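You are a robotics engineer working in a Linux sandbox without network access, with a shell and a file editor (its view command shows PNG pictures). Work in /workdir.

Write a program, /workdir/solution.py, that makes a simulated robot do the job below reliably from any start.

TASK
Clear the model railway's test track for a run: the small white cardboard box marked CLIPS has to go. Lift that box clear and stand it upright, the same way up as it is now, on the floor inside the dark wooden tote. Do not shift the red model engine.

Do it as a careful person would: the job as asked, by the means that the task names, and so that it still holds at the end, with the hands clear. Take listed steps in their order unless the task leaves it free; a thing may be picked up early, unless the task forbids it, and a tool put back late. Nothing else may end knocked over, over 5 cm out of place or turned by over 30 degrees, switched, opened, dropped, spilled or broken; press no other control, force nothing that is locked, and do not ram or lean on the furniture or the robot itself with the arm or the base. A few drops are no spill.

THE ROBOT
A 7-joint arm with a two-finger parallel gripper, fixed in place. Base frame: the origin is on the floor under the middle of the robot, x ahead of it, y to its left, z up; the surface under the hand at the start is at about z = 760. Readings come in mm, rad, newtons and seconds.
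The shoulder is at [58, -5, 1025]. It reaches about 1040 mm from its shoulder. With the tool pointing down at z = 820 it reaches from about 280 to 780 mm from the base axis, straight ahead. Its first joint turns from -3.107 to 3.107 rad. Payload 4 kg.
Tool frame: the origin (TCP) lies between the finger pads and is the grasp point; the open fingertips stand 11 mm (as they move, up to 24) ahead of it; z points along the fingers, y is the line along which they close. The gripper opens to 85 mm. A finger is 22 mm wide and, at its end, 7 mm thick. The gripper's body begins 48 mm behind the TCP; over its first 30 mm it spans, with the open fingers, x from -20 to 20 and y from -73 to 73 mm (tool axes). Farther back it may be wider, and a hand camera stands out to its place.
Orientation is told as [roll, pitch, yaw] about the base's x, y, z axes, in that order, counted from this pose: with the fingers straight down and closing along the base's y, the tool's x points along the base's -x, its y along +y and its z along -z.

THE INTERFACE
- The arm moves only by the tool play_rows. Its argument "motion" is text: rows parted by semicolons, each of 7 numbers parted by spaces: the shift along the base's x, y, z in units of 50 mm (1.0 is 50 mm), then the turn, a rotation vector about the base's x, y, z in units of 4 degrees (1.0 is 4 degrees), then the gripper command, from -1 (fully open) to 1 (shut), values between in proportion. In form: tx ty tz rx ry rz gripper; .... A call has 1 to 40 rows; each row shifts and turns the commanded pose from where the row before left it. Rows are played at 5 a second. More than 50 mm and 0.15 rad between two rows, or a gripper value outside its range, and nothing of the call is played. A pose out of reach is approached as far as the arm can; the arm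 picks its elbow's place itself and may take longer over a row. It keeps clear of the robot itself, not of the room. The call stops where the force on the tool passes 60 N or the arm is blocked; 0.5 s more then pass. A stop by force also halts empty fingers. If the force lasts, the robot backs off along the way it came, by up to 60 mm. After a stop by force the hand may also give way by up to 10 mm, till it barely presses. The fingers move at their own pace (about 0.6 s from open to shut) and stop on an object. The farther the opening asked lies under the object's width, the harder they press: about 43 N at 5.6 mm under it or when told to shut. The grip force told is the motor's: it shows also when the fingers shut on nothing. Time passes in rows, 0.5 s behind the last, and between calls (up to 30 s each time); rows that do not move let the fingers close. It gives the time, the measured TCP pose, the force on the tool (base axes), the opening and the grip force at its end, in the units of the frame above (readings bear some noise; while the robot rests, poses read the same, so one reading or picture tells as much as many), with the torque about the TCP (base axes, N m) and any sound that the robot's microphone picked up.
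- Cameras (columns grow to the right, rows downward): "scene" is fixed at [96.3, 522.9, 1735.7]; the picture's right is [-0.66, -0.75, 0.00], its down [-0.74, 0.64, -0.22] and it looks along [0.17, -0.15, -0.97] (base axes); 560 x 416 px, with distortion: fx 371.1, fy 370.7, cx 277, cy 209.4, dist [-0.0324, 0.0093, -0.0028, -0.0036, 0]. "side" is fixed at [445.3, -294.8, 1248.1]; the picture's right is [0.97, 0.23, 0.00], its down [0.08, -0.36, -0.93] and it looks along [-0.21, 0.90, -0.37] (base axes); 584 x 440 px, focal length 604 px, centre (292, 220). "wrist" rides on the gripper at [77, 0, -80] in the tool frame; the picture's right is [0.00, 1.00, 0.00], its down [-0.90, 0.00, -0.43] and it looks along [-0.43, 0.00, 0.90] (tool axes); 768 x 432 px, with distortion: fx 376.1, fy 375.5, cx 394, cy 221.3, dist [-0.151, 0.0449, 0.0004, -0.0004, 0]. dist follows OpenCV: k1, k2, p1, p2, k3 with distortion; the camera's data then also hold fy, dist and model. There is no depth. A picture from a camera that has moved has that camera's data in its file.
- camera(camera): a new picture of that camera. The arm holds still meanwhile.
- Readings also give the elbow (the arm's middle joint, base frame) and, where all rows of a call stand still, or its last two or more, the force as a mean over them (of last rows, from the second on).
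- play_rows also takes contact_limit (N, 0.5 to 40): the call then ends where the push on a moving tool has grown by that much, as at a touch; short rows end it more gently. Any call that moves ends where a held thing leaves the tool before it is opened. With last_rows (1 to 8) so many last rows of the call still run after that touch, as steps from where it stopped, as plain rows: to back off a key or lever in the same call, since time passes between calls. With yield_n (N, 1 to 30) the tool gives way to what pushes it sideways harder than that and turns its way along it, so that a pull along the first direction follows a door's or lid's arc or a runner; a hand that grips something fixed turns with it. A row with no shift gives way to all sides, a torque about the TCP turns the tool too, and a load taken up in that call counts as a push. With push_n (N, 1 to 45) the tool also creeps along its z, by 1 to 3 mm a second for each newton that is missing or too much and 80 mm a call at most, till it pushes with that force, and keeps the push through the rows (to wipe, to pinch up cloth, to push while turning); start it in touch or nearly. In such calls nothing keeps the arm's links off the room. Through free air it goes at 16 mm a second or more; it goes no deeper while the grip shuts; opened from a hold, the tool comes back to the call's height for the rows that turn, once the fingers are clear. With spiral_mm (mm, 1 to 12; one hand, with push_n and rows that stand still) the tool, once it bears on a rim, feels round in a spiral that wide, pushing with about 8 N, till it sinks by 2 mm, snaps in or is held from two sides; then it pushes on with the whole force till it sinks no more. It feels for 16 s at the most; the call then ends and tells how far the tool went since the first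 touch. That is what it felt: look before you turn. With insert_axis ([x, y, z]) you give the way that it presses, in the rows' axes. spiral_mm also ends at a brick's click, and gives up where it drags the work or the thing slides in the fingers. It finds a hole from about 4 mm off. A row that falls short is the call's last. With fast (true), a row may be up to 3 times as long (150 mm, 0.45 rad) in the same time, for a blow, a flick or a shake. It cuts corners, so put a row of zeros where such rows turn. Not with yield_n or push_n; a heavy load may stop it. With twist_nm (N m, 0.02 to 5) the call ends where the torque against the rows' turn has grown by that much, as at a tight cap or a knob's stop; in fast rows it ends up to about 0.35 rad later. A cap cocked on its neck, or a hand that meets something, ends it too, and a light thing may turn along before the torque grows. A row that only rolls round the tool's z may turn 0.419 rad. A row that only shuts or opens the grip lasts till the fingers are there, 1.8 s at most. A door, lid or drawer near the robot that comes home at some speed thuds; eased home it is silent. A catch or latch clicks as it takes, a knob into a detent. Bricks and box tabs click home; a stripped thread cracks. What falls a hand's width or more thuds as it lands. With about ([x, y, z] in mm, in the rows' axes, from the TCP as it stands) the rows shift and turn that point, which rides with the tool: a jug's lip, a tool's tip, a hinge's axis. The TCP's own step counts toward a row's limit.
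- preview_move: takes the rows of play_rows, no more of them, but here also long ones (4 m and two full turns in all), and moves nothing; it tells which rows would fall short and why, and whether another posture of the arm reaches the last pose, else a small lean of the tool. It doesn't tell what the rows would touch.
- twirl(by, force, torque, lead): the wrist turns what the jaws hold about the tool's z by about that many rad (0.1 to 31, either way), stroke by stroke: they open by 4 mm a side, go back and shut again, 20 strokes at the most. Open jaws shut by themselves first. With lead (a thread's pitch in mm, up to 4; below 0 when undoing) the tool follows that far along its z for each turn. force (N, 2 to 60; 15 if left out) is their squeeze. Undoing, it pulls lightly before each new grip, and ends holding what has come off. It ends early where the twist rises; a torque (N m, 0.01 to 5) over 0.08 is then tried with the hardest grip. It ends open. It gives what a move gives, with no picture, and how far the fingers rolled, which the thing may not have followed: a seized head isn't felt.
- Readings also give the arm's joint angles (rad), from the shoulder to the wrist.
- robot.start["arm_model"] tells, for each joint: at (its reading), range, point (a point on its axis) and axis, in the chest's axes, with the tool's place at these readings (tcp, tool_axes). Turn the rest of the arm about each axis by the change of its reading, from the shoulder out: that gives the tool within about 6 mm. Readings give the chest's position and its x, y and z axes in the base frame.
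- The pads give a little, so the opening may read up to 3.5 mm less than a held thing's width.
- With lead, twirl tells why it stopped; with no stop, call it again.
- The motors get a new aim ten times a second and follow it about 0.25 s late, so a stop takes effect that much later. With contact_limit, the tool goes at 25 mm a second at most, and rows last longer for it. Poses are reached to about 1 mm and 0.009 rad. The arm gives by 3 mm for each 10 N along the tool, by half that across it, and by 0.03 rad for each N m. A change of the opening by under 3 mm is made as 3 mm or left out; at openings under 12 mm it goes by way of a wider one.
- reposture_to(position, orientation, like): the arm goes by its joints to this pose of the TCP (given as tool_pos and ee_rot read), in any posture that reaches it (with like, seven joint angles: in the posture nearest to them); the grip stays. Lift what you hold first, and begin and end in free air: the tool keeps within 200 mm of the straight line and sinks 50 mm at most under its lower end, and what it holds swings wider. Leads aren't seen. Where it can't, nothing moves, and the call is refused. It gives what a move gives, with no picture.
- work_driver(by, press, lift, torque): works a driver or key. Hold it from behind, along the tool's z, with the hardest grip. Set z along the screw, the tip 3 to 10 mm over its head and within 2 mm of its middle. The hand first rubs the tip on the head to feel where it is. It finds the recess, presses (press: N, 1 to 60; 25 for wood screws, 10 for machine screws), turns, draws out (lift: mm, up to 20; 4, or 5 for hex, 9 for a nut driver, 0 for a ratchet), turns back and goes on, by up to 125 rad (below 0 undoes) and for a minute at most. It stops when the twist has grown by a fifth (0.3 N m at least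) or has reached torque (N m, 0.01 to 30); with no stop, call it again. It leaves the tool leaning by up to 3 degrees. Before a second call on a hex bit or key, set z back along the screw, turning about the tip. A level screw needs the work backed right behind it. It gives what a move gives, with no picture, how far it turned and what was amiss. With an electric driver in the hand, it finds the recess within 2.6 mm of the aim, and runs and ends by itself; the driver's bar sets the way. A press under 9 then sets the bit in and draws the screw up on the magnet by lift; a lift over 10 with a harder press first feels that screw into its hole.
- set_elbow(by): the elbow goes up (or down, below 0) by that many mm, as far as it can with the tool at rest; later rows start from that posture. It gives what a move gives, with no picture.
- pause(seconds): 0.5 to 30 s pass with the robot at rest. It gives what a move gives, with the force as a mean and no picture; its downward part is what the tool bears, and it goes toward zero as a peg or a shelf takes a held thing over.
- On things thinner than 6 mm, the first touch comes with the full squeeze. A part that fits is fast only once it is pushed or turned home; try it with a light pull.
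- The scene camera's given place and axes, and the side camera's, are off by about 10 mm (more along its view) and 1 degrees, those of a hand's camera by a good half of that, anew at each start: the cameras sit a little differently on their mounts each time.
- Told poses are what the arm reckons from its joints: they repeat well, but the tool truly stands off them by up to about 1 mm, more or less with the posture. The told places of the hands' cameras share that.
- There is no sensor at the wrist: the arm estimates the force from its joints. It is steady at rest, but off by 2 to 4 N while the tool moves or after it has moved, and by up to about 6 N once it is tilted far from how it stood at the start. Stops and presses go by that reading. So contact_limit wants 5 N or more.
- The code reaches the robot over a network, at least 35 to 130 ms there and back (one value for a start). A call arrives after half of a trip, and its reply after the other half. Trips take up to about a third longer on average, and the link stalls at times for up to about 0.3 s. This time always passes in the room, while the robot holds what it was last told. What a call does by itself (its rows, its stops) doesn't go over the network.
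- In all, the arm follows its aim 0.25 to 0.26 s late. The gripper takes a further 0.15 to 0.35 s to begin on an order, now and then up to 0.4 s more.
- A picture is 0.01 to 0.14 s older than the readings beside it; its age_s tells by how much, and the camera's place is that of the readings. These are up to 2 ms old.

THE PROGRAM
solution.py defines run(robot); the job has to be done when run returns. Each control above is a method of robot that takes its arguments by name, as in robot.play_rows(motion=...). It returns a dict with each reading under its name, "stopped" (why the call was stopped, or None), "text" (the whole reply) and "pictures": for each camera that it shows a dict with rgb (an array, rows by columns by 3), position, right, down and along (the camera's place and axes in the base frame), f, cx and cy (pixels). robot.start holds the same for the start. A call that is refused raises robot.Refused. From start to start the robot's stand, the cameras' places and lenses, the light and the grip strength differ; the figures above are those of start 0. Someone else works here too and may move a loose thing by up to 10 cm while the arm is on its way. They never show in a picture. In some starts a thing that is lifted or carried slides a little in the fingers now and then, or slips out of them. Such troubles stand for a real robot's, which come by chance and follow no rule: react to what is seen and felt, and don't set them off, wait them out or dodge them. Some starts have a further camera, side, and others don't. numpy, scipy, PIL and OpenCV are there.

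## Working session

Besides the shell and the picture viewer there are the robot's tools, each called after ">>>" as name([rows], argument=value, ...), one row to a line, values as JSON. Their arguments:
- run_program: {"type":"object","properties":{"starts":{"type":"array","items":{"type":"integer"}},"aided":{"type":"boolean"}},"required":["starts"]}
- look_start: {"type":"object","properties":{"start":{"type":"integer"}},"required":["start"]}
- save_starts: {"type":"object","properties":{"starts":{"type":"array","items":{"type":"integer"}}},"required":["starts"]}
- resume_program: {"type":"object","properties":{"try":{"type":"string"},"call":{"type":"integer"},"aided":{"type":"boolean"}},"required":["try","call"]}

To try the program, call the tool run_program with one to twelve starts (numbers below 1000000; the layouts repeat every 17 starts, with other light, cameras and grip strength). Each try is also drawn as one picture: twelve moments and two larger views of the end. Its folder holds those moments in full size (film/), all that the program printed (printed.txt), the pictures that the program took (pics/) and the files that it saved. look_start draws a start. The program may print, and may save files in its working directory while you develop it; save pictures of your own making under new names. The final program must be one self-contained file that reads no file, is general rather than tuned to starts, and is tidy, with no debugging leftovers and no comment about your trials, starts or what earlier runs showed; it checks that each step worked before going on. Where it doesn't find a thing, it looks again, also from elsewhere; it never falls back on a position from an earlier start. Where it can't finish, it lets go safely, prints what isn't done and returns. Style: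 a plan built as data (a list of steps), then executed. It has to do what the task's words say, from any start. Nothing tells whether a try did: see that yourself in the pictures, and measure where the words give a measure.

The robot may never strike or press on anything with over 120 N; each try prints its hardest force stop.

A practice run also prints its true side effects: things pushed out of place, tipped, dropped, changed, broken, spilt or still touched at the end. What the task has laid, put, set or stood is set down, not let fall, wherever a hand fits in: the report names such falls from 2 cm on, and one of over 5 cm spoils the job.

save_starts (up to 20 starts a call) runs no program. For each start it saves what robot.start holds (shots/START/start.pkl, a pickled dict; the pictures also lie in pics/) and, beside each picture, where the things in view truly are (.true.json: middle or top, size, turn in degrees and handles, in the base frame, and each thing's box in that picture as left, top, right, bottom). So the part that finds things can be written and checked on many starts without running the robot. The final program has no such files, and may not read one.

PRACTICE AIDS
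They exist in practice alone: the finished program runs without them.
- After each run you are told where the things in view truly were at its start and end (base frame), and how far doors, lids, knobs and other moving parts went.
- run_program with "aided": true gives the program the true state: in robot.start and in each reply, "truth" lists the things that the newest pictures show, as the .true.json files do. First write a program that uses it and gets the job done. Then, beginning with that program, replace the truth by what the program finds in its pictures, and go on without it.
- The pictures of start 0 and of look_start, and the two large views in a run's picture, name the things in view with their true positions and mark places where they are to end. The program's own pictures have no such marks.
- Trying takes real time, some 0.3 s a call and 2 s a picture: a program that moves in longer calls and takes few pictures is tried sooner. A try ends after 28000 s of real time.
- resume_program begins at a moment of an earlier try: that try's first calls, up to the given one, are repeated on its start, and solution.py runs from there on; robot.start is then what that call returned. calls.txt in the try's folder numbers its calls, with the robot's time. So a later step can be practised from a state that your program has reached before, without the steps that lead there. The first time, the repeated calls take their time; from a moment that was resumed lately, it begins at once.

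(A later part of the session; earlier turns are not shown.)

```bash
cd /workdir && cut -c1-260 runs/008_start0/trace.txt
```

```text
find the box
   play [ 435.5  145.4 1075. ] -> [435.5, 145.4, 1075.5] [0.0, 0.0, 0.0] F [-0.8, 1.0, 0.6] w 85.3 0.1 q [-0.372, 0.398, -1.087, 1.487, 0.353, 1.468, 2.423] t 1.5  
   look 0 scene [('clip box', [537.0, 410.0, 827.0], -45.0, 0)]
      search_box [539.3 408.6 828.3] x[-0.73, 0.68, -0.0] z[-0.0, -0.0, 1.0] 1.86
      search_box [ 356.  -362.7  800.7] x[-0.32, 0.95, 0.0] z[0.0, -0.0, 1.0] 1.37
      search_box [258.1 767.  803.1] x[0.11, 0.31, -0.94] z[0.95, -0.32, 0.01] 0.95
      is_card True
   play [ 463.5  343.4 1075. ] -> [463.5, 343.3, 1074.3] [0.0, 0.002, -0.864] F [0.6, 0.1, 0.7] w 85.3 0.0 q [0.361, 0.632, -0.735, 1.021, 0.407, 1.618, 1.306] t 5.4  
   look 1 wrist [('clip box', [537.0, 410.0, 827.0], -45.0, 0)]
   play [ 523.8  395.3 1075. ] -> [523.3, 394.9, 1075.0] [-0.003, 0.003, -0.859] F [0.1, 0.7, 2.1] w 85.3 0.0 q [0.545, 0.862, -0.66, 0.534, 0.497, 1.831, 1.407] t 6.9  
   look 2 wrist [('clip box', [537.0, 410.0, 827.0], -45.0, 0)]
      fit_mount [2.9 1.9 1.9 0.  0.  0. ] 1.03
      search_box [443.8 -71.2 795.3] x[-0.01, -0.03, -1.0] z[-0.0, 1.0, -0.03] 0.88
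      search_box [ 410.4 -148.4  814.2] x[0.69, 0.73, -0.0] z[-0.0, 0.0, 1.0] 0.66
      is_card True
   play [ 292.  -285.9 1075. ] -> [292.6, -286.2, 1075.1] [0.007, 0.0, -2.445] F [0.9, 0.9, 0.4] w 85.3 0.2 q [-1.145, 0.152, -0.298, 1.607, 0.045, 1.382, 1.538] t 15.0  
   look 3 wrist [('clip box', [537.0, 410.0, 827.0], -45.0, 0)]
   play [ 356.  -362.7 1075. ] -> [356.1, -362.1, 1074.3] [-0.005, -0.003, -2.444] F [-0.8, 1.4, 1.3] w 85.3 0.1 q [-1.065, 0.4, -0.281, 1.281, 0.112, 1.48, 1.492] t 16.5  
   look 4 wrist [('clip box', [537.0, 410.0, 827.0], -45.0, 0)]
      search_box [ 438.8 -617.1  801.3] x[-0.3, 0.95, -0.0] z[0.0, 0.0, 1.0] 0.66
      search_box [ 557.5 -608.5  792.4] x[-0.0, -0.0, -1.0] z[-0.35, 0.94, 0.0] 0.49
   play [ 550.5  216.5 1075. ] -> [550.7, 217.2, 1075.0] [-0.002, -0.005, -1.156] F [0.5, 0.8, 0.3] w 85.3 0.1 q [0.117, 0.635, -0.661, 0.986, 0.38, 1.627, 1.33] t 23.1  
   look 5 scene [('clip box', [537.0, 410.0, 827.0], -45.0, 0)]
      search_box [539.4 408.6 828.3] x[-0.73, 0.68, -0.0] z[0.0, 0.0, 1.0] 1.85
      search_box [ 155.5 -582.3  805.7] x[0.06, 1.0, -0.0] z[0.0, 0.0, 1.0] 0.16
      search_box [258.9 753.9 816.9] x[0.06, 1.0, -0.0] z[1.0, -0.06, 0.0] 0.95
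      is_card True
   play [ 463.5  343.4 1075. ] -> [463.0, 342.6, 1074.8] [0.003, 0.003, -0.855] F [-0.1, 0.0, 1.7] w 85.3 0.0 q [0.36, 0.627, -0.728, 1.028, 0.4, 1.611, 1.319] t 26.2  
   look 6 wrist [('clip box', [537.0, 410.0, 827.0], -45.0, 0)]
   play [ 523.9  395.2 1075. ] -> [524.4, 395.1, 1075.4] [-0.002, 0.0, -0.864] F [0.4, 0.6, 0.8] w 85.3 0.1 q [0.55, 0.862, -0.648, 0.527, 0.494, 1.833, 1.407] t 27.6  
   look 7 wrist [('clip box', [537.0, 410.0, 827.0], -45.0, 0)]
      search_box [444.8 -73.  793.3] x[-0.0, 0.0, -1.0] z[0.0, 1.0, 0.0] 0.89
      search_box [ 399.6 -143.4  822.1] x[0.0, 0.0, -1.0] z[0.81, 0.58, 0.0] 0.65
   look 8 wrist [('clip box', [537.0, 410.0, 827.0], -45.0, 0)]
      search_box [444.2 -42.6 799.8] x[0.0, 1.0, -0.0] z[0.0, -0.0, 1.0] 1.21
      search_box [ 412.7 -225.3  803. ] x[0.99, -0.11, 0.13] z[-0.07, -0.96, -0.29] 0.95
      search_box [533.3 409.  828.6] x[-0.7, 0.72, 0.01] z[0.06, 0.04, 1.0] 1.68
      is_card True
   play [ 457.8  343.3 1075. ] -> [457.7, 342.5, 1075.6] [0.005, 0.003, -0.855] F [-0.5, 0.9, 0.2] w 85.3 0.1 q [0.361, 0.611, -0.723, 1.049, 0.387, 1.6, 1.314] t 32.4  
   look 9 wrist [('clip box', [537.0, 410.0, 827.0], -45.0, 0)]
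   play [ 521.1  398.4 1075. ] -> [520.1, 399.0, 1074.0] [-0.007, -0.002, -0.853] F [-0.4, 0.3, 1.7] w 85.3 0.1 q [0.564, 0.866, -0.639, 0.525, 0.49, 1.836, 1.41] t 33.8  
   look 10 wrist [('clip box', [537.0, 410.0, 827.0], -45.0, 0)]
      search_box [442.1 -69.4 792.2] x[0.0, 0.0, -1.0] z[0.0, 1.0, 0.0] 0.89
      search_box [535.4 410.7 828. ] x[-0.71, 0.71, 0.0] z[0.0, -0.0, 1.0] 1.60
      is_card True
      print_strength 0.83
    box [535.4 410.7 828. ] x[-0.71, 0.71, 0.0] z[0.0, -0.0, 1.0]
find the tote
   look 11 scene [('clip box', [537.0, 410.0, 827.0], -45.0, 0)]
      spot_tote [130. 558. 960.] x[-0.74, 0.67, 0.0] z[0.0, 0.0, 1.0]
   play [ 212.5  483.7 1075. ] -> [213.0, 483.8, 1076.0] [0.009, -0.005, -0.738] F [1.2, -0.1, 1.7] w 85.3 0.2 q [0.881, 0.572, -0.75, 1.122, 0.387, 1.576, 0.86] t 38.9  
   look 12 wrist [('clip box', [537.0, 410.0, 827.0], -45.0, 0)]
      fit_tote [124.9 566.3 961.3] x[0.71, -0.71, 0.0] z[0.0, 0.0, 1.0]
      tote_clarity 1.71 1.32
   play [ 203.3  487.7 1075. ] -> [203.3, 487.9, 1074.5] [-0.005, 0.004, -0.786] F [0.8, 0.1, 0.9] w 85.3 0.1 q [0.904, 0.579, -0.742, 1.112, 0.374, 1.58, 0.801] t 40.8  
   look 13 wrist [('clip box', [537.0, 410.0, 827.0], -45.0, 0)]
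      fit_tote [124.9 566.6 961.7] x[0.71, -0.71, 0.0] z[0.0, 0.0, 1.0]
      tote_clarity 1.63 1.28
choose a grasp and a goal
      free_spot 114.00 11.00
    pick [535.4 410.7 848.5] x[-0.71, 0.71, 0.0] z[-0.0, 0.0, -1.0] 14.0 goal [205.5 485.9 816.2] x[-0.71, 0.71, 0.0] z[0.0, 0.0, 1.0] hand [205.5 485.9 836.7] x[-0.71, 0.71, 0.0] z[0.0, 0.0, -1.0] 13.0
come to the box
   play [ 521.2  398.3 1075. ] -> [522.4, 397.8, 1075.4] [-0.004, -0.002, -0.784] F [0.3, 0.7, 1.3] w 85.3 0.0 q [0.555, 0.866, -0.66, 0.524, 0.506, 1.836, 1.48] t 45.1  
   play [535.4 410.7 960. ] -> [534.9, 411.2, 959.8] [0.004, -0.002, -0.784] F [0.0, 0.7, 0.8] w 85.3 1.2 q [0.483, 0.929, -0.686, 0.82, 0.536, 1.524, 1.393] t 46.7  
   play [535.4 410.7 923.5] -> [535.3, 411.0, 923.5] [0.002, 0.003, -0.791] F [0.2, 0.4, 1.6] w 85.3 0.0 q [0.466, 0.953, -0.677, 0.895, 0.539, 1.433, 1.368] t 48.8  
   look 14 wrist [('clip box', [537.0, 410.0, 827.0], -45.0, 0)]
    box [536.7 409.7 827.9] x[-0.71, 0.71, 0.0] z[-0.0, -0.0, 1.0]
reach round the box
   play [536.7 409.7 848.4] -> [536.7, 409.7, 848.0] [0.002, 0.003, -0.791] F [-0.6, 0.4, 2.4] w 85.3 0.0 q [0.452, 1.019, -0.648, 1.012, 0.565, 1.264, 1.335] t 52.8  
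grip the box
   play [536.7 409.7 848. ] -> [537.1, 409.9, 848.9] [-0.003, 0.003, -0.791] F [1.2, 0.4, 2.3] w 58.4 23.4 q [0.456, 1.023, -0.646, 1.0, 0.564, 1.278, 1.339] t 54.9  
lift the box
   play [ 521.5  396.4 1075. ] -> [520.3, 396.3, 1074.3] [-0.002, 0.003, -0.789] F [1.0, 0.8, -0.8] w 58.4 23.9 q [0.546, 0.853, -0.654, 0.553, 0.49, 1.819, 1.47] t 57.6  
keep hold of the box
   look 15 wrist [('clip box', [521.0, 397.0, 1053.0], -45.0, 0)]
      fit_held_box [ 520.1  396.4 1054.4] x[-0.7, 0.71, -0.0] z[0.0, 0.0, 1.0] 1.19
keep the box well in the fingers
carry the box
   play [ 205.7  485.8 1075. ] -> [206.2, 485.2, 1075.3] [0.001, 0.0, -0.791] F [0.0, 0.7, -0.2] w 58.4 24.0 q [0.895, 0.572, -0.74, 1.121, 0.374, 1.576, 0.803] t 60.6  
keep hold of the box
   look 16 wrist [('clip box', [206.0, 486.0, 1054.0], -45.0, 0)]
      fit_held_box [ 205.9  485.6 1055.5] x[-0.7, 0.71, 0.0] z[-0.0, -0.0, 1.0] 1.55
confirm the goal
      tote_clarity 1.24 0.00
      tote_clarity 1.63 1.28
      tote_changed True
   play [ 287.6  403.9 1075. ] -> [287.9, 404.4, 1075.3] [0.0, 0.002, -0.78] F [-0.4, 0.8, -0.3] w 58.4 23.3 q [0.579, 0.475, -0.796, 1.288, 0.332, 1.511, 1.025] t 62.3  
   look 17 wrist [('clip box', [289.0, 405.0, 1055.0], -45.0, 0)]
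      fit_tote [124.6 566.2 963.1] x[0.71, -0.71, 0.0] z[0.0, 0.0, 1.0]
      tote_clarity 0.99 1.21
   play [ 287.1  403.5 1075. ] -> [287.0, 403.7, 1074.1] [0.0, 0.0, -0.78] F [0.0, 0.2, -0.5] w 58.4 23.6 q [0.579, 0.473, -0.794, 1.293, 0.332, 1.506, 1.023] t 64.2  
   look 18 wrist [('clip box', [288.0, 404.0, 1053.0], -45.0, 0)]
      fit_tote [124.  566.  962.9] x[0.71, -0.71, 0.0] z[0.0, 0.0, 1.0]
      tote_clarity 0.95 1.19
   play [ 202.6  487.7 1075. ] -> [202.8, 487.6, 1075.6] [0.0, -0.002, -0.791] F [0.7, -0.1, 0.0] w 58.4 24.2 q [0.901, 0.581, -0.757, 1.114, 0.387, 1.583, 0.787] t 66.7  
   look 19 wrist [('clip box', [203.0, 488.0, 1054.0], -45.0, 0)]
      fit_held_box [ 202.1  488.3 1055.7] x[-0.7, 0.71, -0.0] z[-0.0, 0.0, 1.0] 1.22
      free_spot 114.00 11.00
lower the box
   play [205.5 484.8 960. ] -> [205.0, 484.6, 959.8] [0.0, -0.002, -0.78] F [0.1, 0.6, -1.1] w 58.4 22.9 q [0.866, 0.646, -0.726, 1.4, 0.435, 1.258, 0.737] t 68.6  
   play [205.5 484.8 845.3] -> [204.7, 484.4, 845.8] [-0.002, 0.009, -0.782] F [-0.4, 0.6, -0.4] w 58.4 23.0 q [0.892, 0.777, -0.651, 1.569, 0.529, 0.976, 0.656] t 73.8  
   play [205.5 484.8 829.3] -> [205.8, 484.9, 835.6] [0.0, 0.0, -0.782] F [0.4, 0.3, 0.2] w 58.4 23.6 q [0.904, 0.792, -0.635, 1.573, 0.543, 0.958, 0.644] t 76.4 stopped in row 9: the force on the tool changed by as much as was asked; the commanded pose now li
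keep hold of the box
   look 20 wrist [('clip box', [206.0, 485.0, 815.0], -45.0, 0)]
      fit_held_box [205.7 485.  815.7] x[-0.71, 0.7, -0.0] z[-0.0, 0.0, 1.0] 1.62
set the box down
let go
   play [205.8 484.9 835.6] -> [205.8, 484.9, 835.5] [0.0, 0.0, -0.784] F [0.4, 0.4, 0.6] w 69.3 0.1 q [0.904, 0.792, -0.635, 1.573, 0.543, 0.96, 0.642] t 78.3  
withdraw
   play [ 205.8  484.9 1075. ] -> [205.5, 484.5, 1075.5] [0.002, 0.0, -0.782] F [-0.6, 1.9, 1.6] w 69.3 0.1 q [0.895, 0.567, -0.738, 1.127, 0.372, 1.573, 0.812] t 80.7  
   play [ 205.5  484.5 1075.5] -> [205.5, 484.5, 1075.3] [0.002, 0.0, -0.79] F [0.0, 1.1, 1.6] w 85.3 0.1 q [0.897, 0.567, -0.737, 1.127, 0.37, 1.573, 0.803] t 82.2  
see how the box stands
   play [ 176.9  389.2 1075. ] -> [177.0, 389.5, 1074.3] [-0.002, 0.0, -0.286] F [0.4, -0.1, 1.6] w 85.3 0.1 q [0.627, 0.36, -0.932, 1.478, 0.288, 1.449, 1.293] t 84.0  
   look 21 wrist [('clip box', [206.0, 485.0, 814.0], -45.0, 0)]
   play [ 205.7  485.  1075. ] -> [205.1, 484.4, 1074.1] [0.004, -0.002, -0.299] F [0.5, 0.0, 1.7] w 85.3 0.0 q [0.853, 0.593, -0.841, 1.131, 0.433, 1.583, 1.25] t 85.6  
   look 22 wrist [('clip box', [206.0, 485.0, 814.0], -45.0, 0)]
      search_box [375.9 -65.8 806.6] x[-0.54, 0.84, -0.0] z[0.0, 0.0, 1.0] 0.67
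      search_box [204.  484.8 816.3] x[-0.71, 0.7, -0.0] z[-0.0, 0.0, 1.0] 2.32
      is_card True
      print_strength 0.69
    box [204.  484.8 816.3] x[-0.71, 0.7, -0.0] z[-0.0, 0.0, 1.0]
```

View /workdir/runs/008_start0/film.png

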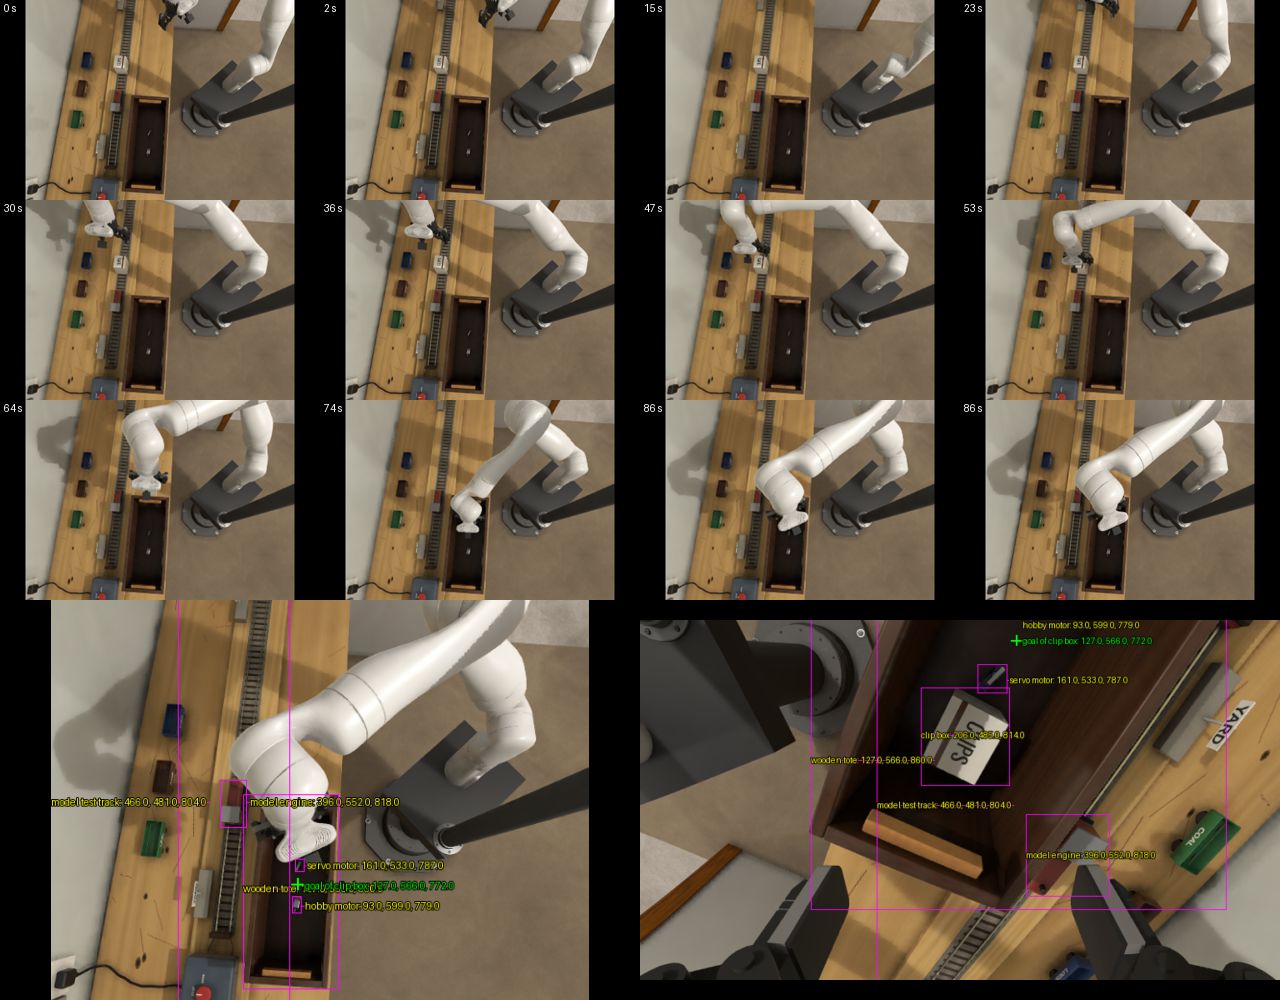

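```bash
cd /workdir && ls && cat build.sh && cat p1_head.py p2_vision.py
```

```text
__pycache__
aided.py
base.py
build.sh
dev.py
geo.py
m1.py
m2.py
mont.py
p1_head.py
p2_vision.py
p3_mount.py
p4_arm.py
p5_job.py
pics
runs
shots
solution.py
st.py
start0
summ.py
t1.py
t2.py
t3.py
t4.py
t5.py
t6.py
t7.py
t8.py
tr.py
v
vt.py
#!/bin/sh
cd /workdir; cat p1_head.py p2_vision.py p3_mount.py p4_arm.py p5_job.py > solution.py
for f in "$@"; do cat $f.py >> solution.py; done
python3 -m py_compile solution.py
"""Lift the CLIPS box off the test track and stand it on the floor of the wooden tote.

Lengths are in mm and angles in rad, in the robot's base frame unless said otherwise.
"""
import functools
import itertools
from collections import namedtuple

import cv2
import numpy as np
from numpy.linalg import norm
from scipy.spatial.transform import Rotation

UP = np.array([0.0, 0.0, 1.0])
BENCH_Z = 760.0
TRACK_HEIGHT = 25.0
MODEL_HEIGHT = 95.0

BOX_HALF = np.array([35.0, 30.0, 42.5])

TOTE_HEIGHT, TOTE_WALL = 200.0, 12.0
TOTE_HALF = np.array([201.5, 85.0])
TOTE_INNER = TOTE_HALF - TOTE_WALL
FLOOR = TOTE_WALL - TOTE_HEIGHT
BAR_AT, BAR_HALF = np.array([183.5, 0.0, -23.0]), np.array([6.0, 50.0, 8.0])
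USUAL_SPOT, LAST_SPOT, BAR_LOOKOUT = 111.0, 124.0, 230.0

DOWN = np.diag([-1.0, 1.0, -1.0])
WIDE = 85.0
WRIST_BACK = 310.0
CAMERA_AT = np.array([77.0, 0.0, -80.0])
EASY_REACH, FULL_REACH = 712.0, 728.0
GUARD_Z = BENCH_Z + TOTE_HEIGHT
TRAVEL_Z = GUARD_Z + 115
USUAL_TWIST = -np.pi / 2
GRIP_DEPTH, SQUEEZE, HOVER = 22.0, 5.5, 75.0

Pose = namedtuple("Pose", "at axes")
Step = namedtuple("Step", "name action")


class Setback(Exception):
    """A step did not work out; the job goes on from a fresh look."""


def turn(vector):
    return Rotation.from_rotvec(vector).as_matrix()


def swing(start, end):
    """The shortest turn from one direction to another, as a rotation vector."""
    normal = np.cross(start, end)
    return normal / np.sinc(np.arctan2(norm(normal), start @ end) / np.pi)


def between(first, second):
    """The turn from one pose to another, as a rotation vector."""
    return Rotation.from_matrix(second.axes @ first.axes.T).as_rotvec()


def joined(outer, inner):
    """A pose given in the axes of `outer`, in the frame that `outer` is given in."""
    return Pose(placed(outer, inner.at), outer.axes @ inner.axes)


def inverse(pose):
    return Pose(-pose.at @ pose.axes, pose.axes.T)


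def shifted(pose, shift):
    return Pose(pose.at + shift, pose.axes)


def backed(hand, distance):
    return shifted(hand, -distance * hand.axes[:, 2])


def close(first, second, distance, angle):
    return norm(first.at - second.at) < distance and norm(between(first, second)) < angle


def placed(pose, points):
    """Points of a body, from its own axes into the base frame."""
    return points @ pose.axes.T + pose.at


def local(pose, points):
    return (points - pose.at) @ pose.axes


def grid(*ranges):
    return np.stack(np.meshgrid(*ranges, indexing="ij"), -1).astype(float)


# ---------------------------------------------------------------- pictures

class View:
    """A picture freed of distortion, as log colours; NaN where nothing is seen."""

    PAD = 40

    def __init__(self, picture):
        told = np.array([picture["right"], picture["down"], picture["along"]], float).T
        self.pose = self.told = Pose(np.array(picture["position"], float), told)
        self.focal = np.array([picture["f"], picture.get("fy", picture["f"])], float)
        self.centre = np.array([picture["cx"], picture["cy"]], float) + self.PAD
        lens = np.diag([*self.focal, 1.0])
        lens[:2, 2] = self.centre - self.PAD
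        ideal = lens.copy()
        ideal[:2, 2] = self.centre
        rgb = np.asarray(picture["rgb"], np.float32)[..., :3]
        self.size = np.array(rgb.shape[1::-1]) + 2 * self.PAD
        maps = cv2.initUndistortRectifyMap(lens, np.array(picture.get("dist", [0] * 5), float), None,
                                           ideal, tuple(map(int, self.size)), cv2.CV_32FC1)
        self.tones = cv2.remap(np.log(rgb + 12), *maps, cv2.INTER_LINEAR, borderMode=cv2.BORDER_REPLICATE)
        self.seen = cv2.remap(np.ones(rgb.shape[:2], np.uint8), *maps, cv2.INTER_NEAREST)
        thinned = rgb[::4, ::4].reshape(-1, 3)
        yellow = thinned[:, :2].mean(1) - thinned[:, 2]
        self.wood = np.log(np.median(thinned[yellow >= np.percentile(yellow, 85)], axis=0) + 12)
        self.layers = {}

    def remount(self, mount):
        """Correct the told place by a shift and a turn in the camera's own axes."""
        self.pose = Pose(placed(self.told, mount[:3]), self.told.axes @ turn(mount[3:]))

    def hide(self, points):
        """Blank out the body that these points span."""
        hull = cv2.convexHull(np.clip(self.pixels(points.reshape(-1, 3)), -9999, 9999).astype(np.int32))
        cv2.fillConvexPoly(self.seen, hull, 0)
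        self.layers = {}

    def pixels(self, points):
        ray = local(self.pose, points)
        return ray[..., :2] / np.maximum(ray[..., 2:], 1.0) * self.focal + self.centre

    def read(self, pixels, blur):
        if blur not in self.layers:
            self.layers[blur] = cv2.GaussianBlur(self.tones, (0, 0), blur)
            self.layers[blur][self.seen == 0] = np.nan
        count = pixels.size // 2
        table = np.resize(pixels.astype(np.float32), (count // 512 + 1, 512, 2))
        tones = cv2.remap(self.layers[blur], table, None, cv2.INTER_LINEAR, borderValue=(np.nan,) * 3)
        return tones.reshape(-1, 3)[:count].reshape(*pixels.shape[:-1], 3)

    def colours(self, points, blur=1.0):
        """Lightness, greenness and blueness at these points, relative to the bench's wood."""
        red, green, blue = np.moveaxis(self.read(self.pixels(points), blur) - self.wood, -1, 0)
        return red, green - red, blue - red

    def shows_wood(self, points):
        light, green, blue = self.colours(points)
        return (light > -0.9) & (np.abs(green) < 0.12) & (blue < 0.25)

    def steps(self, ends, inside, blur, count):
        """Outer minus inner tone at `count` places on each edge, and the edges' lengths in pixels."""
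        first, run = ends[..., 0, :], ends[..., 1, :] - ends[..., 0, :]
        length = norm(run, axis=-1) + 1e-6
        normal = run[..., ::-1] * [1, -1] / length[..., None]
        normal *= np.sign(((first - inside) * normal).sum(-1, keepdims=True))
        on_edge = first[..., None, :] + run[..., None, :] * ((np.arange(count) + 0.5) / count)[:, None]
        aside = 1.3 * blur * normal[..., None, :]
        return np.nan_to_num(self.read(on_edge + aside, blur) - self.read(on_edge - aside, blur)), length


def soften(step, scale):
    return np.sign(step) * np.log1p(np.abs(step) / scale)


def climb(score, start, spread, blurs, crowd=160):
    """Cross-entropy search for the best-scoring parameters, from blurred to sharp pictures."""
    rng = np.random.default_rng(0)
    mean, cover = np.array(start, float), np.diag(np.square(spread))
    for blur in blurs:
        for _ in range(4):
            trials = rng.multivariate_normal(mean, cover, crowd)
            best = trials[np.argsort(score(trials, blur))[-crowd // 8:]]
            cover = 0.3 * cover + 0.7 * (best - mean).T @ (best - mean) / len(best)
            mean = best.mean(0)
    return mean, score(mean[None], blurs[-1])[0]


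def bench_plan(height, cell):
    """A grid of points at one height all over the robot's surroundings."""
    return grid(np.arange(-500, 1000, cell), np.arange(-900, 1100, cell), [height])[:, :, 0]


def within_reach(points):
    return np.abs(norm(points[..., :2], axis=-1) - 620) < 330


# ---------------------------------------------------------------- the tote

def rim_edges():
    """The rim's outer and inner edges in short pieces, about the middle of the rim."""
    edges = []
    for half, side in itertools.product((TOTE_HALF, TOTE_INNER), (-1, 1)):
        cuts = np.linspace(-half[0], half[0], 9)
        edges += [[(a, side * half[1], 0), (b, side * half[1], 0)] for a, b in zip(cuts, cuts[1:])]
        cuts = np.linspace(-half[1], half[1], 4)
        edges += [[(side * half[0], a, 0), (side * half[0], b, 0)] for a, b in zip(cuts, cuts[1:])]
    return np.array(edges, float)


def bar_edges():
    """The outline of the pale handle bar at the tote's +x end, as seen from over the tote."""
    front, back = BAR_AT[0] - BAR_HALF[0], BAR_AT[0] + BAR_HALF[0]
    foot, top = BAR_AT[2] - BAR_HALF[2], BAR_AT[2] + BAR_HALF[2]
    path = np.array([(back, 0, top), (back, BAR_HALF[1], top), (front, BAR_HALF[1], top),
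                     (front, BAR_HALF[1], foot), (front, 0, foot)])
    edges = np.stack([path[:-1], path[1:]], 1)
    return np.concatenate([edges, edges * [1, -1, 1]])


RIM_EDGES, BAR_EDGES = rim_edges(), bar_edges()
FLOOR_PLAN = grid(np.arange(-10, 172, 2), np.arange(-62, 63, 2), [FLOOR])[:, :, 0]


def spot_tote(view):
    """The rough pose of the rim's middle: the best dark brown oblong of the tote's size, or None."""
    cell = 6.0
    points = bench_plan(BENCH_Z + TOTE_HEIGHT, cell)
    light, _, blue = view.colours(np.stack([points, points - TOTE_HEIGHT * UP]))
    at_rim, at_foot = np.nan_to_num(np.where(blue > 0.56, -1, np.clip((-0.85 - light) / 0.5, -1, 1)))
    dark = (0.7 * at_rim + 0.3 * at_foot).astype(np.float32)
    offsets = grid(np.arange(-43, 44) * cell, np.arange(-43, 44) * cell)
    best, pose = 0.15, None
    for yaw in np.radians(np.arange(0, 180, 3)):
        axes = turn(yaw * UP)
        outside = (np.abs(offsets @ axes[:2, :2]) - TOTE_HALF).max(-1)
        body, ring = outside < 0, (outside > 0) & (outside < 30)
        pattern = (0.7 * body / body.sum() - 0.3 * ring / ring.sum()).astype(np.float32)
        match = cv2.filter2D(dark, -1, pattern, borderType=cv2.BORDER_CONSTANT) * within_reach(points)
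        if match.max() > best:
            best, pose = match.max(), Pose(points[np.unravel_index(match.argmax(), match.shape)], axes)
    return pose


def tote_contrast(view, at, axes, blur):
    """How well each edge of the rim and of the +x bar shows, for many poses at once."""
    def steps(edges, middle):
        ends = view.pixels(np.einsum("nij,ekj->neki", axes, edges) + at[:, None, None])
        return view.steps(ends, view.pixels(axes @ middle + at)[:, None], blur, 4)[0].mean(-2)

    rim, bar = steps(RIM_EDGES, np.zeros(3)).mean(-1), -steps(BAR_EDGES, BAR_AT)[..., 0]
    return soften(np.maximum(rim, -0.4 * rim), 0.08), soften(bar, 0.25)


def fit_tote(view, guess, reach):
    """Fit the tote within `reach` of a guess."""
    spread, blurs = np.array([reach, reach, 3.0, reach / 500]), (8.0, 4.0, 2.0, 1.0)

    def poses(trials):
        return placed(guess, trials[:, :3]), guess.axes @ turn(trials[:, 3:] * UP)

    def score(trials, blur):
        rim, bar = tote_contrast(view, *poses(trials), blur)
        return rim.sum(-1) + 2 * bar.sum(-1) - 0.5 * np.square(trials / spread).sum(-1)

    scatter = np.random.default_rng(0).uniform(-1, 1, (4000, 4)) * spread
    seeds = [batch[score(batch, blurs[0]).argmax()] for batch in np.split(scatter[scatter[:, 3].argsort()], 5)]
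    best, _ = max((climb(score, seed, [4.0, 4.0, 1.5, 0.012], blurs, 96) for seed in seeds), key=lambda fit: fit[1])
    at, axes = poses(best[None])
    return Pose(at[0], axes[0])


def tote_clarity(view, tote):
    """How clearly the fainter of the rim's long sides, and the bar, show where they should."""
    rim, bar = tote_contrast(view, tote.at[None], tote.axes[None], 1.5)
    lengthwise = RIM_EDGES[:, 0, 1] == RIM_EDGES[:, 1, 1]
    sides = [np.sort(rim[0, lengthwise & (side * RIM_EDGES[:, 0, 1] > 0)])[-4:].mean() for side in (-1, 1)]
    return min(sides), np.sort(bar[0])[:4].mean()


def floor_things(view, tote):
    """Where the middle lane of the tote's floor is seen, and where something pale or blue lies on it."""
    light, _, blue = view.colours(placed(tote, FLOOR_PLAN))
    seen = np.isfinite(light)
    things = np.zeros_like(seen)
    for shade, least in ((light, 0.3), (blue, 0.25)):
        shade = np.nan_to_num(shade, nan=-9).astype(np.float32)
        things |= cv2.morphologyEx(np.where(seen, shade, 9), cv2.MORPH_TOPHAT, np.ones((25, 25))) > least
    lane = seen & (np.abs(FLOOR_PLAN[..., 1]) < BOX_HALF[1] + 8)
    return lane, things & lane


def free_spot(view, tote):
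    """The place along the tote where box and hand have most room, and the gap left to things on the floor."""
    taken = FLOOR_PLAN[floor_things(view, tote)[1]][:, 0]
    spots = np.arange(LAST_SPOT, 45, -1.0)
    gaps = np.abs(spots[:, None] - taken).min(1, initial=999) - BOX_HALF[0]
    best = np.minimum(np.minimum(gaps, LAST_SPOT - spots), LAST_SPOT - USUAL_SPOT).argmax()
    return spots[best], gaps[best]


def tote_changed(before, after, tote):
    """Whether the rim or the things on the floor have left their places between two pictures."""
    (seen_before, earlier), (seen_after, later) = floor_things(before, tote), floor_things(after, tote)
    near_earlier, near_later = (cv2.dilate(things.astype(np.uint8), np.ones((7, 7))) > 0 for things in (earlier, later))
    strays = ((earlier & ~near_later) | (later & ~near_earlier)) & seen_before & seen_after
    return strays.sum() > 25 or tote_clarity(after, tote)[0] < 0.8 * tote_clarity(before, tote)[0]


def ground(tote, points):
    """The height that the hand has to keep above at these points: over bench, rim or tote floor."""
    along, across = np.abs(local(tote, points)[:, :2]).T + 2.5
    under_bar = (along > BAR_AT[0] - BAR_HALF[0]) & (across < BAR_HALF[1] + 5)
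    inside = (along < TOTE_INNER[0]) & (across < TOTE_INNER[1]) & ~under_bar
    return np.where(inside | ~over_tote(tote, points, 10), BENCH_Z + 18, tote.at[2] + 5)


def over_tote(tote, points, margin=0.0):
    return (np.abs(local(tote, points)[..., :2]) < TOTE_HALF + margin).all(-1)


# ---------------------------------------------------------------- the box

CORNERS = np.array(list(itertools.product((-1, 1), repeat=3)), float)
EDGES = np.array([(a, b) for a, b in itertools.combinations(range(8), 2) if bin(a ^ b).count("1") == 1])
EDGE_FACES = CORNERS[EDGES].mean(1)
RESTING = [turn(np.pi / 2 * np.array(axis)) for axis in ((0, 0, 0), (1, 0, 0), (0, 1, 0))]


def box_contrast(view, at, axes, blur):
    """How well the box's outline and creases show, for many poses at once."""
    corners = view.pixels(np.einsum("nij,kj->nki", axes, CORNERS * BOX_HALF) + at[:, None])
    eye = np.einsum("ni,nij->nj", view.pose.at - at, axes)
    facing = (eye[:, None] * EDGE_FACES > BOX_HALF).sum(-1)
    step, length = view.steps(corners[:, EDGES], view.pixels(at)[:, None], blur, 6)
    paler = -step[..., 2]
    outline = soften(np.maximum(paler, -0.25 * paler), 0.12).mean(-1) * length * (facing == 1)
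    creases = soften(np.abs(paler.mean(-1)), 0.12) * length * (facing == 2)
    return (outline.sum(-1) + 0.5 * creases.sum(-1)) / (length * (facing == 1)).sum(-1)


def extent(axes, direction):
    """The box's size along a direction."""
    return 2 * np.abs(direction @ axes) @ BOX_HALF


def foot_height(at, axes):
    return at[..., 2] - extent(axes, UP) / 2


def flattened(box):
    """The same pose, laid flat on its lowest face."""
    upward = box.axes[:, np.abs(box.axes[2]).argmax()]
    return Pose(box.at, turn(swing(upward * np.sign(upward[2]), UP)) @ box.axes)


def fit_box(views, guess, spread, blurs):
    """Fit the box's edges near a guess, by three shifts and three turns; gives the pose and how well it shows."""
    def poses(trials):
        return guess.at + trials[:, :3], turn(trials[:, 3:]) @ guess.axes

    def score(trials, blur):
        at, axes = poses(trials)
        astray = np.maximum(np.abs(foot_height(at, axes) - BENCH_Z - TRACK_HEIGHT / 2) - TRACK_HEIGHT / 2 - 3, 0)
        return sum(box_contrast(view, at, axes, blur) for view in views) / len(views) - 0.01 * astray

    best, shown = climb(score, np.zeros(6), spread, blurs)
    at, axes = poses(best[None])
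    return Pose(at[0], axes[0]), shown


def fit_held_box(view, hand, box, width):
    """Fit the box between the fingers: it is squeezed to `width` and may have slid down or swung."""
    closing = hand.axes[:, 1]
    squeeze = np.eye(3) - np.outer(closing, closing) * (1 - (width - 1) / extent(box.axes, closing))
    ways = np.array([np.cross(closing, UP), -UP])

    def poses(trials):
        swung = turn(trials[:, 2:] * closing)
        return hand.at + swung @ (box.at - hand.at) + trials[:, :2] @ ways, swung @ box.axes

    def score(trials, blur):
        at, axes = poses(trials)
        unlikely = 0.15 * np.tanh(np.abs(trials[:, 0]) / 6) + np.abs(trials[:, 2])
        return box_contrast(view, at, squeeze @ axes, blur) - unlikely

    drops = np.arange(-4, 36)
    scatter = np.concatenate([grid([0], drops, np.radians(np.arange(-30, 31, 2))).reshape(-1, 3),
                              grid(np.arange(-30, 31, 2), drops, [0]).reshape(-1, 3)])
    best, shown = climb(score, scatter[score(scatter, 3.0).argmax()], [1, 1, 0.02], (3.0, 1.5))
    at, axes = poses(best[None])
    return Pose(at[0], axes[0]), shown


def box_blurs(view, place):
    """Blurs in pixels that suit the box's size in the picture, coarse to fine."""
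    scale = view.focal[0] / norm(place - view.pose.at)
    return [max(1.0, round(scale * blur)) for blur in (5.0, 2.5, 1.0)]


def refine_box(views, guess):
    """Fit the box lying flat, or leaning where that fits clearly better."""
    blurs = box_blurs(views[0], guess.at)
    flat, flat_shown = fit_box(views, flattened(guess), [4, 4, 4, 0, 0, 0.08], blurs)
    leaning, shown = fit_box(views, guess, [4, 4, 4, 0.15, 0.15, 0.08], blurs)
    return (leaning, shown - 0.1) if shown - 0.1 > flat_shown else (flat, flat_shown)


def pale_patches(view, count):
    """Places of pale patches of the box's size that lie within reach, the likeliest first."""
    cell = 5.0
    points = bench_plan(BENCH_Z + 75, cell)
    light, green, blue = view.colours(points)
    seen = np.isfinite(light).astype(np.float32)
    pale = np.nan_to_num(np.clip(light + blue, -0.1, 0.6) * (green > 0.05)).astype(np.float32)
    radius = norm(grid(np.arange(-18, 19) * cell, np.arange(-18, 19) * cell), axis=-1)
    disc, ring = [(mask / mask.sum()).astype(np.float32) for mask in (radius < 32, (radius > 62) & (radius < 85))]
    match = cv2.filter2D(pale, -1, disc) - cv2.filter2D(pale, -1, ring) / np.maximum(cv2.filter2D(seen, -1, ring), 0.3)
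    peaks = (match == cv2.dilate(match, np.ones((17, 17)))) & (match > 0.08) & within_reach(points)
    return points[peaks][np.argsort(-match[peaks])[:count]]


def search_box(views, place):
    """The best fit of the box near a place, whichever face it rests on."""
    ray, blurs = place - views[0].pose.at, box_blurs(views[0], place)
    shifts = grid(np.arange(-18, 19, 6), np.arange(-18, 19, 6), [0]).reshape(-1, 3)
    fits = []
    for rest, quarter in itertools.product(RESTING, (0, 90)):
        yaws = turn(np.radians(np.arange(quarter, quarter + 90, 10))[:, None] * UP) @ rest
        heights = BENCH_Z + extent(rest, UP) / 2 + np.array([0, TRACK_HEIGHT / 2, TRACK_HEIGHT])
        middles = place + ((heights - place[2]) / ray[2])[:, None] * ray
        at = np.repeat((middles[:, None] + shifts).reshape(-1, 3), len(yaws), axis=0)
        axes = np.tile(yaws, (len(at) // len(yaws), 1, 1))
        first = sum(box_contrast(view, at, axes, blurs[0]) for view in views).argmax()
        fits.append(fit_box(views, Pose(at[first], axes[first]), [5, 5, 5, 0.1, 0.1, 0.1], blurs[:2]))
    fits.sort(key=lambda fit: -fit[1])
    return max((refine_box(views, pose) for pose, _ in fits[:3]), key=lambda fit: fit[1])


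def face_points(box, axis, side):
    """A grid of points, 1 mm apart, on the inner part of one face."""
    ranges = [np.arange(-half + 5, half - 4) for half in BOX_HALF]
    ranges[axis] = [side * BOX_HALF[axis]]
    return placed(box, np.squeeze(grid(*ranges)))


def is_card(view, box):
    """Whether the face turned most to the camera is pale and colourless, as white card is."""
    eye = local(box, view.pose.at)
    axis = np.argmax(np.abs(eye))
    light, green, blue = view.colours(face_points(box, axis, np.sign(eye[axis])))
    return ((light + blue > -0.5) & (green > 0.05) & (green < 0.4) & (blue > 0.2) & (blue < 0.85)).mean() > 0.55


def end_facing(eye, box):
    """The sine of the angle at which a camera sees the nearer of the box's lid and bottom."""
    eye = local(box, eye)
    return (np.abs(eye[..., 2]) - BOX_HALF[2]) / norm(eye, axis=-1)


def print_strength(view, box):
    """How dark the strongest stripe is on the end face that the camera sees."""
    light = view.colours(face_points(box, 2, np.sign(local(box, view.pose.at)[2])), 0.6)[0]
    profile = np.nan_to_num(light).mean(0, keepdims=True).astype(np.float32)
    return cv2.morphologyEx(profile, cv2.MORPH_BLACKHAT, np.ones((1, 15))).max()


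def lid_up(views, box):
    """The same pose with its z pointing to the printed lid; the bottom is blank."""
    view = max(views, key=lambda view: end_facing(view.pose.at, box))
    sees_lid = print_strength(view, box) > 0.15
    if sees_lid == (local(box, view.pose.at)[2] > 0):
        return box
    return Pose(box.at, box.axes * [1, -1, -1])
```

```bash
cd /workdir && cat p3_mount.py p4_arm.py
```

```text
# ---------------------------------------------------------------- the hand camera's mount

def pad_edges(opening):
    """The outlines of the two finger pads as the hand camera sees them, in tool axes."""
    inner, outer = opening / 2, opening / 2 + 6.5
    edges = np.array([[(-10.7, inner, -18), (-10.7, inner, -8)], [(-10.7, inner, -8), (-10.7, inner, 4)],
                      [(-5, inner, 11), (5, inner, 11)], [(9.4, inner + 1, 9.6), (9.4, outer - 1, 9.6)],
                      [(11, outer, 0), (11, outer, 6)]])
    middles = np.tile((0, inner + 3, -5), (len(edges), 1))
    return np.concatenate([edges, edges * [1, -1, 1]]), np.concatenate([middles, middles * [1, -1, 1]])


def fit_mount(views, hand, opening):
    """The error of the hand camera's told place, from the open fingers' dark outline, and how well that shows.

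    `hand` is the hand's pose in the last of the views.
    """
    lens = views[-1]
    edges, middles = (local(lens.told, placed(hand, points)) for points in pad_edges(opening))
    spread = np.array([3.5, 3.5, 6.5, 0.006, 0.006, 0.006])

    def pixels(points, trials):
        ray = (points.reshape(-1, 3) - trials[:, None, :3]) @ turn(trials[:, 3:])
        return (ray[..., :2] / ray[..., 2:] * lens.focal + lens.centre).reshape(-1, *points.shape[:-1], 2)

    def score(trials, blur):
        steps = [view.steps(pixels(edges, trials), pixels(middles, trials), blur, 6)[0][..., 0] for view in views]
        return soften(np.array(steps), 0.25).mean((0, 2, 3)) - 0.002 * np.square(trials / spread).sum(-1)

    return climb(score, np.zeros(6), spread, (10.0, 6.0, 4.0, 2.0, 1.0, 1.0), crowd=320)


# ---------------------------------------------------------------- the arm

class Arm:
    """Moves the hand along checked paths and keeps the newest readings."""

    def __init__(self, robot):
        self.robot, self.readings, self.opening = robot, dict(robot.start), WIDE
        self.shoulder = np.add(robot.start["chest position"], robot.start["arm_model"]["point"][1])

    @property
    def pose(self):
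        turned = Rotation.from_euler("xyz", self.readings["ee_rot"]).as_matrix()
        return Pose(np.array(self.readings["tool_pos"], float), turned @ DOWN)

    @property
    def holds(self):
        return self.readings["grip_force"] > 3.5 and self.readings["grip_width"] > self.opening + 0.5

    def look(self, camera):
        self.readings.update(self.robot.camera(camera=camera))
        view = View(self.readings["pictures"][camera])
        if camera != "wrist":
            joints = np.array([backed(self.pose, 40).at, backed(self.pose, WRIST_BACK).at, self.readings["elbow"],
                               self.shoulder, self.shoulder - 150 * UP])
            for link in range(4):
                view.hide(joints[link:link + 2, None] + 50 * CORNERS)
        return view

    def play(self, path, step, **limits):
        """Follow straight pieces in rows of at most `step`; tells why the arm stopped early, if it did."""
        rows = []
        for start, end in zip([self.pose, *path], path):
            shift, spin = end.at - start.at, between(start, end)
            count = int(max(norm(shift) / step, norm(spin) / 0.12)) + 1
            row = [*shift / count / 50, *np.degrees(spin) / count / 4, 1 - 2 * self.opening / WIDE]
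            rows += [" ".join(f"{value:.5f}" for value in row)] * count
        for first in range(0, len(rows), 40):
            self.readings.update(self.robot.play_rows(motion="; ".join(rows[first:first + 40]), **limits))
            if self.readings["stopped"]:
                break
        return self.readings["stopped"]

    def move(self, path, step=35.0, **limits):
        stopped = self.play(path, step, **limits)
        if stopped or not close(self.pose, path[-1], 8, 0.06):
            raise Setback(stopped or "the hand fell short of its aim")

    def set_opening(self, opening):
        self.opening = opening
        self.play([self.pose] * 3, 1.0)

    def polar(self, hand):
        """The wrist's bearing and distance from the shoulder, the hand's height, its twist and its tilt.

        The twist is counted from the bearing; the last joint has its stops near 0 and a full turn below.
        """
        x, y, _ = backed(hand, WRIST_BACK).at - self.shoulder
        tilt = swing(-UP, hand.axes[:, 2])
        level = turn(-tilt) @ hand.axes @ DOWN
        twist = (np.arctan2(level[1, 0], level[0, 0]) - np.arctan2(y, x)) % -(2 * np.pi)
        return np.array([np.arctan2(y, x), np.hypot(x, y), hand.at[2], twist, *tilt[:2]])

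    def from_polar(self, bearing, distance, height, twist, tilt_x=0.0, tilt_y=0.0):
        """The hand's pose at such a place, drawn in toward the shoulder where the reach ends."""
        axes = turn([tilt_x, tilt_y, 0]) @ turn((bearing + twist) * UP) @ DOWN
        rise = height - WRIST_BACK * axes[2, 2] - self.shoulder[2]
        distance = min(distance, np.sqrt(EASY_REACH ** 2 - rise ** 2))
        wrist = self.shoulder + [distance * np.cos(bearing), distance * np.sin(bearing), rise]
        return backed(Pose(wrist, axes), -WRIST_BACK)

    def at_height(self, hand, height):
        return self.from_polar(*self.polar(shifted(hand, (height - hand.at[2]) * UP)))

    def rise(self, back_off=0.0):
        """Go straight up to travelling height, after backing off along the fingers."""
        if self.pose.at[2] < TRAVEL_Z - 10:
            start = backed(self.pose, min(back_off, TRAVEL_Z - self.pose.at[2]))
            heights = np.linspace(start.at[2], TRAVEL_Z, 4)[1:]
            self.move([start] + [self.at_height(start, height) for height in heights], 28.0)

    def travel(self, goal):
        """Go to travelling height over a pose, in an arc that keeps the last joint off its stops."""
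        self.rise()
        first, last = self.polar(self.pose), self.polar(self.at_height(goal, TRAVEL_Z))
        first[3] += 2 * np.pi * round((self.readings["joint angles"][6] - np.pi - first[3]) / (2 * np.pi))
        count = int(np.abs(last - first)[[0, 3, 4, 5]].max() / 0.3) + 1
        self.move([self.from_polar(*place) for place in np.linspace(first, last, count + 1)[1:]])

    def sink(self, goal):
        """Go down to a pose, feeling for contact below the tote's rim; tells of a touch or another stop."""
        self.move([self.at_height(goal, max(GUARD_Z, goal.at[2]))], 28.0)
        return self.play([goal], 10.0, contact_limit=8)

    def viewpoint(self, place, offset, twist=USUAL_TWIST):
        """The hand upright at travelling height, by `offset` in its own axes beside a place."""
        x, y, _ = place - self.shoulder
        axes = turn((np.arctan2(y, x) + twist) * UP) @ DOWN
        return self.at_height(Pose(place + axes[:, :2] @ offset, axes), TRAVEL_Z)


# ---------------------------------------------------------------- grasps

def all_grasps():
    """Hand poses in the box's axes: closing across its width or length, and coming from any side."""
    for axis, side, pitch in itertools.product((1, 0), (1, -1), np.radians(np.arange(0, 360, 22.5))):
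        closing = side * np.eye(3)[axis]
        along = turn(pitch * closing) @ -UP
        yield Pose(along * (GRIP_DEPTH - np.abs(along) @ BOX_HALF),
                   np.column_stack([np.cross(closing, along), closing, along]))


def grasp_width(grasp):
    return extent(np.eye(3), grasp.axes[:, 1])


@functools.lru_cache
def hand_points(opening):
    """Points about 10 mm apart that fill fingers, knuckles, camera and wrist, in tool axes."""
    knuckle = np.interp(opening, (70, WIDE), (67, 73))
    halves = [((-11, opening / 2, -5), (11, opening / 2 + 8, 18)), ((-13, opening / 2, -28), (13, knuckle - 8, -10)),
              ((-19, 0, -90), (19, knuckle, -28)), ((-53, 0, -118), (97, 22, -82)),
              ((-45, 0, -162), (78, 45, -133)), ((-45, 0, -340), (45, 45, -90))]
    points = np.concatenate([grid(*(np.linspace(a, b, int(b - a) // 10 + 2) for a, b in zip(*half))).reshape(-1, 3)
                             for half in halves])
    return np.concatenate([points, points * [1, -1, 1]])


def resting(foot, axes):
    """The box's pose when it rests on a point with these axes."""
    return Pose(foot + extent(axes, UP) / 2 * UP, axes)
```

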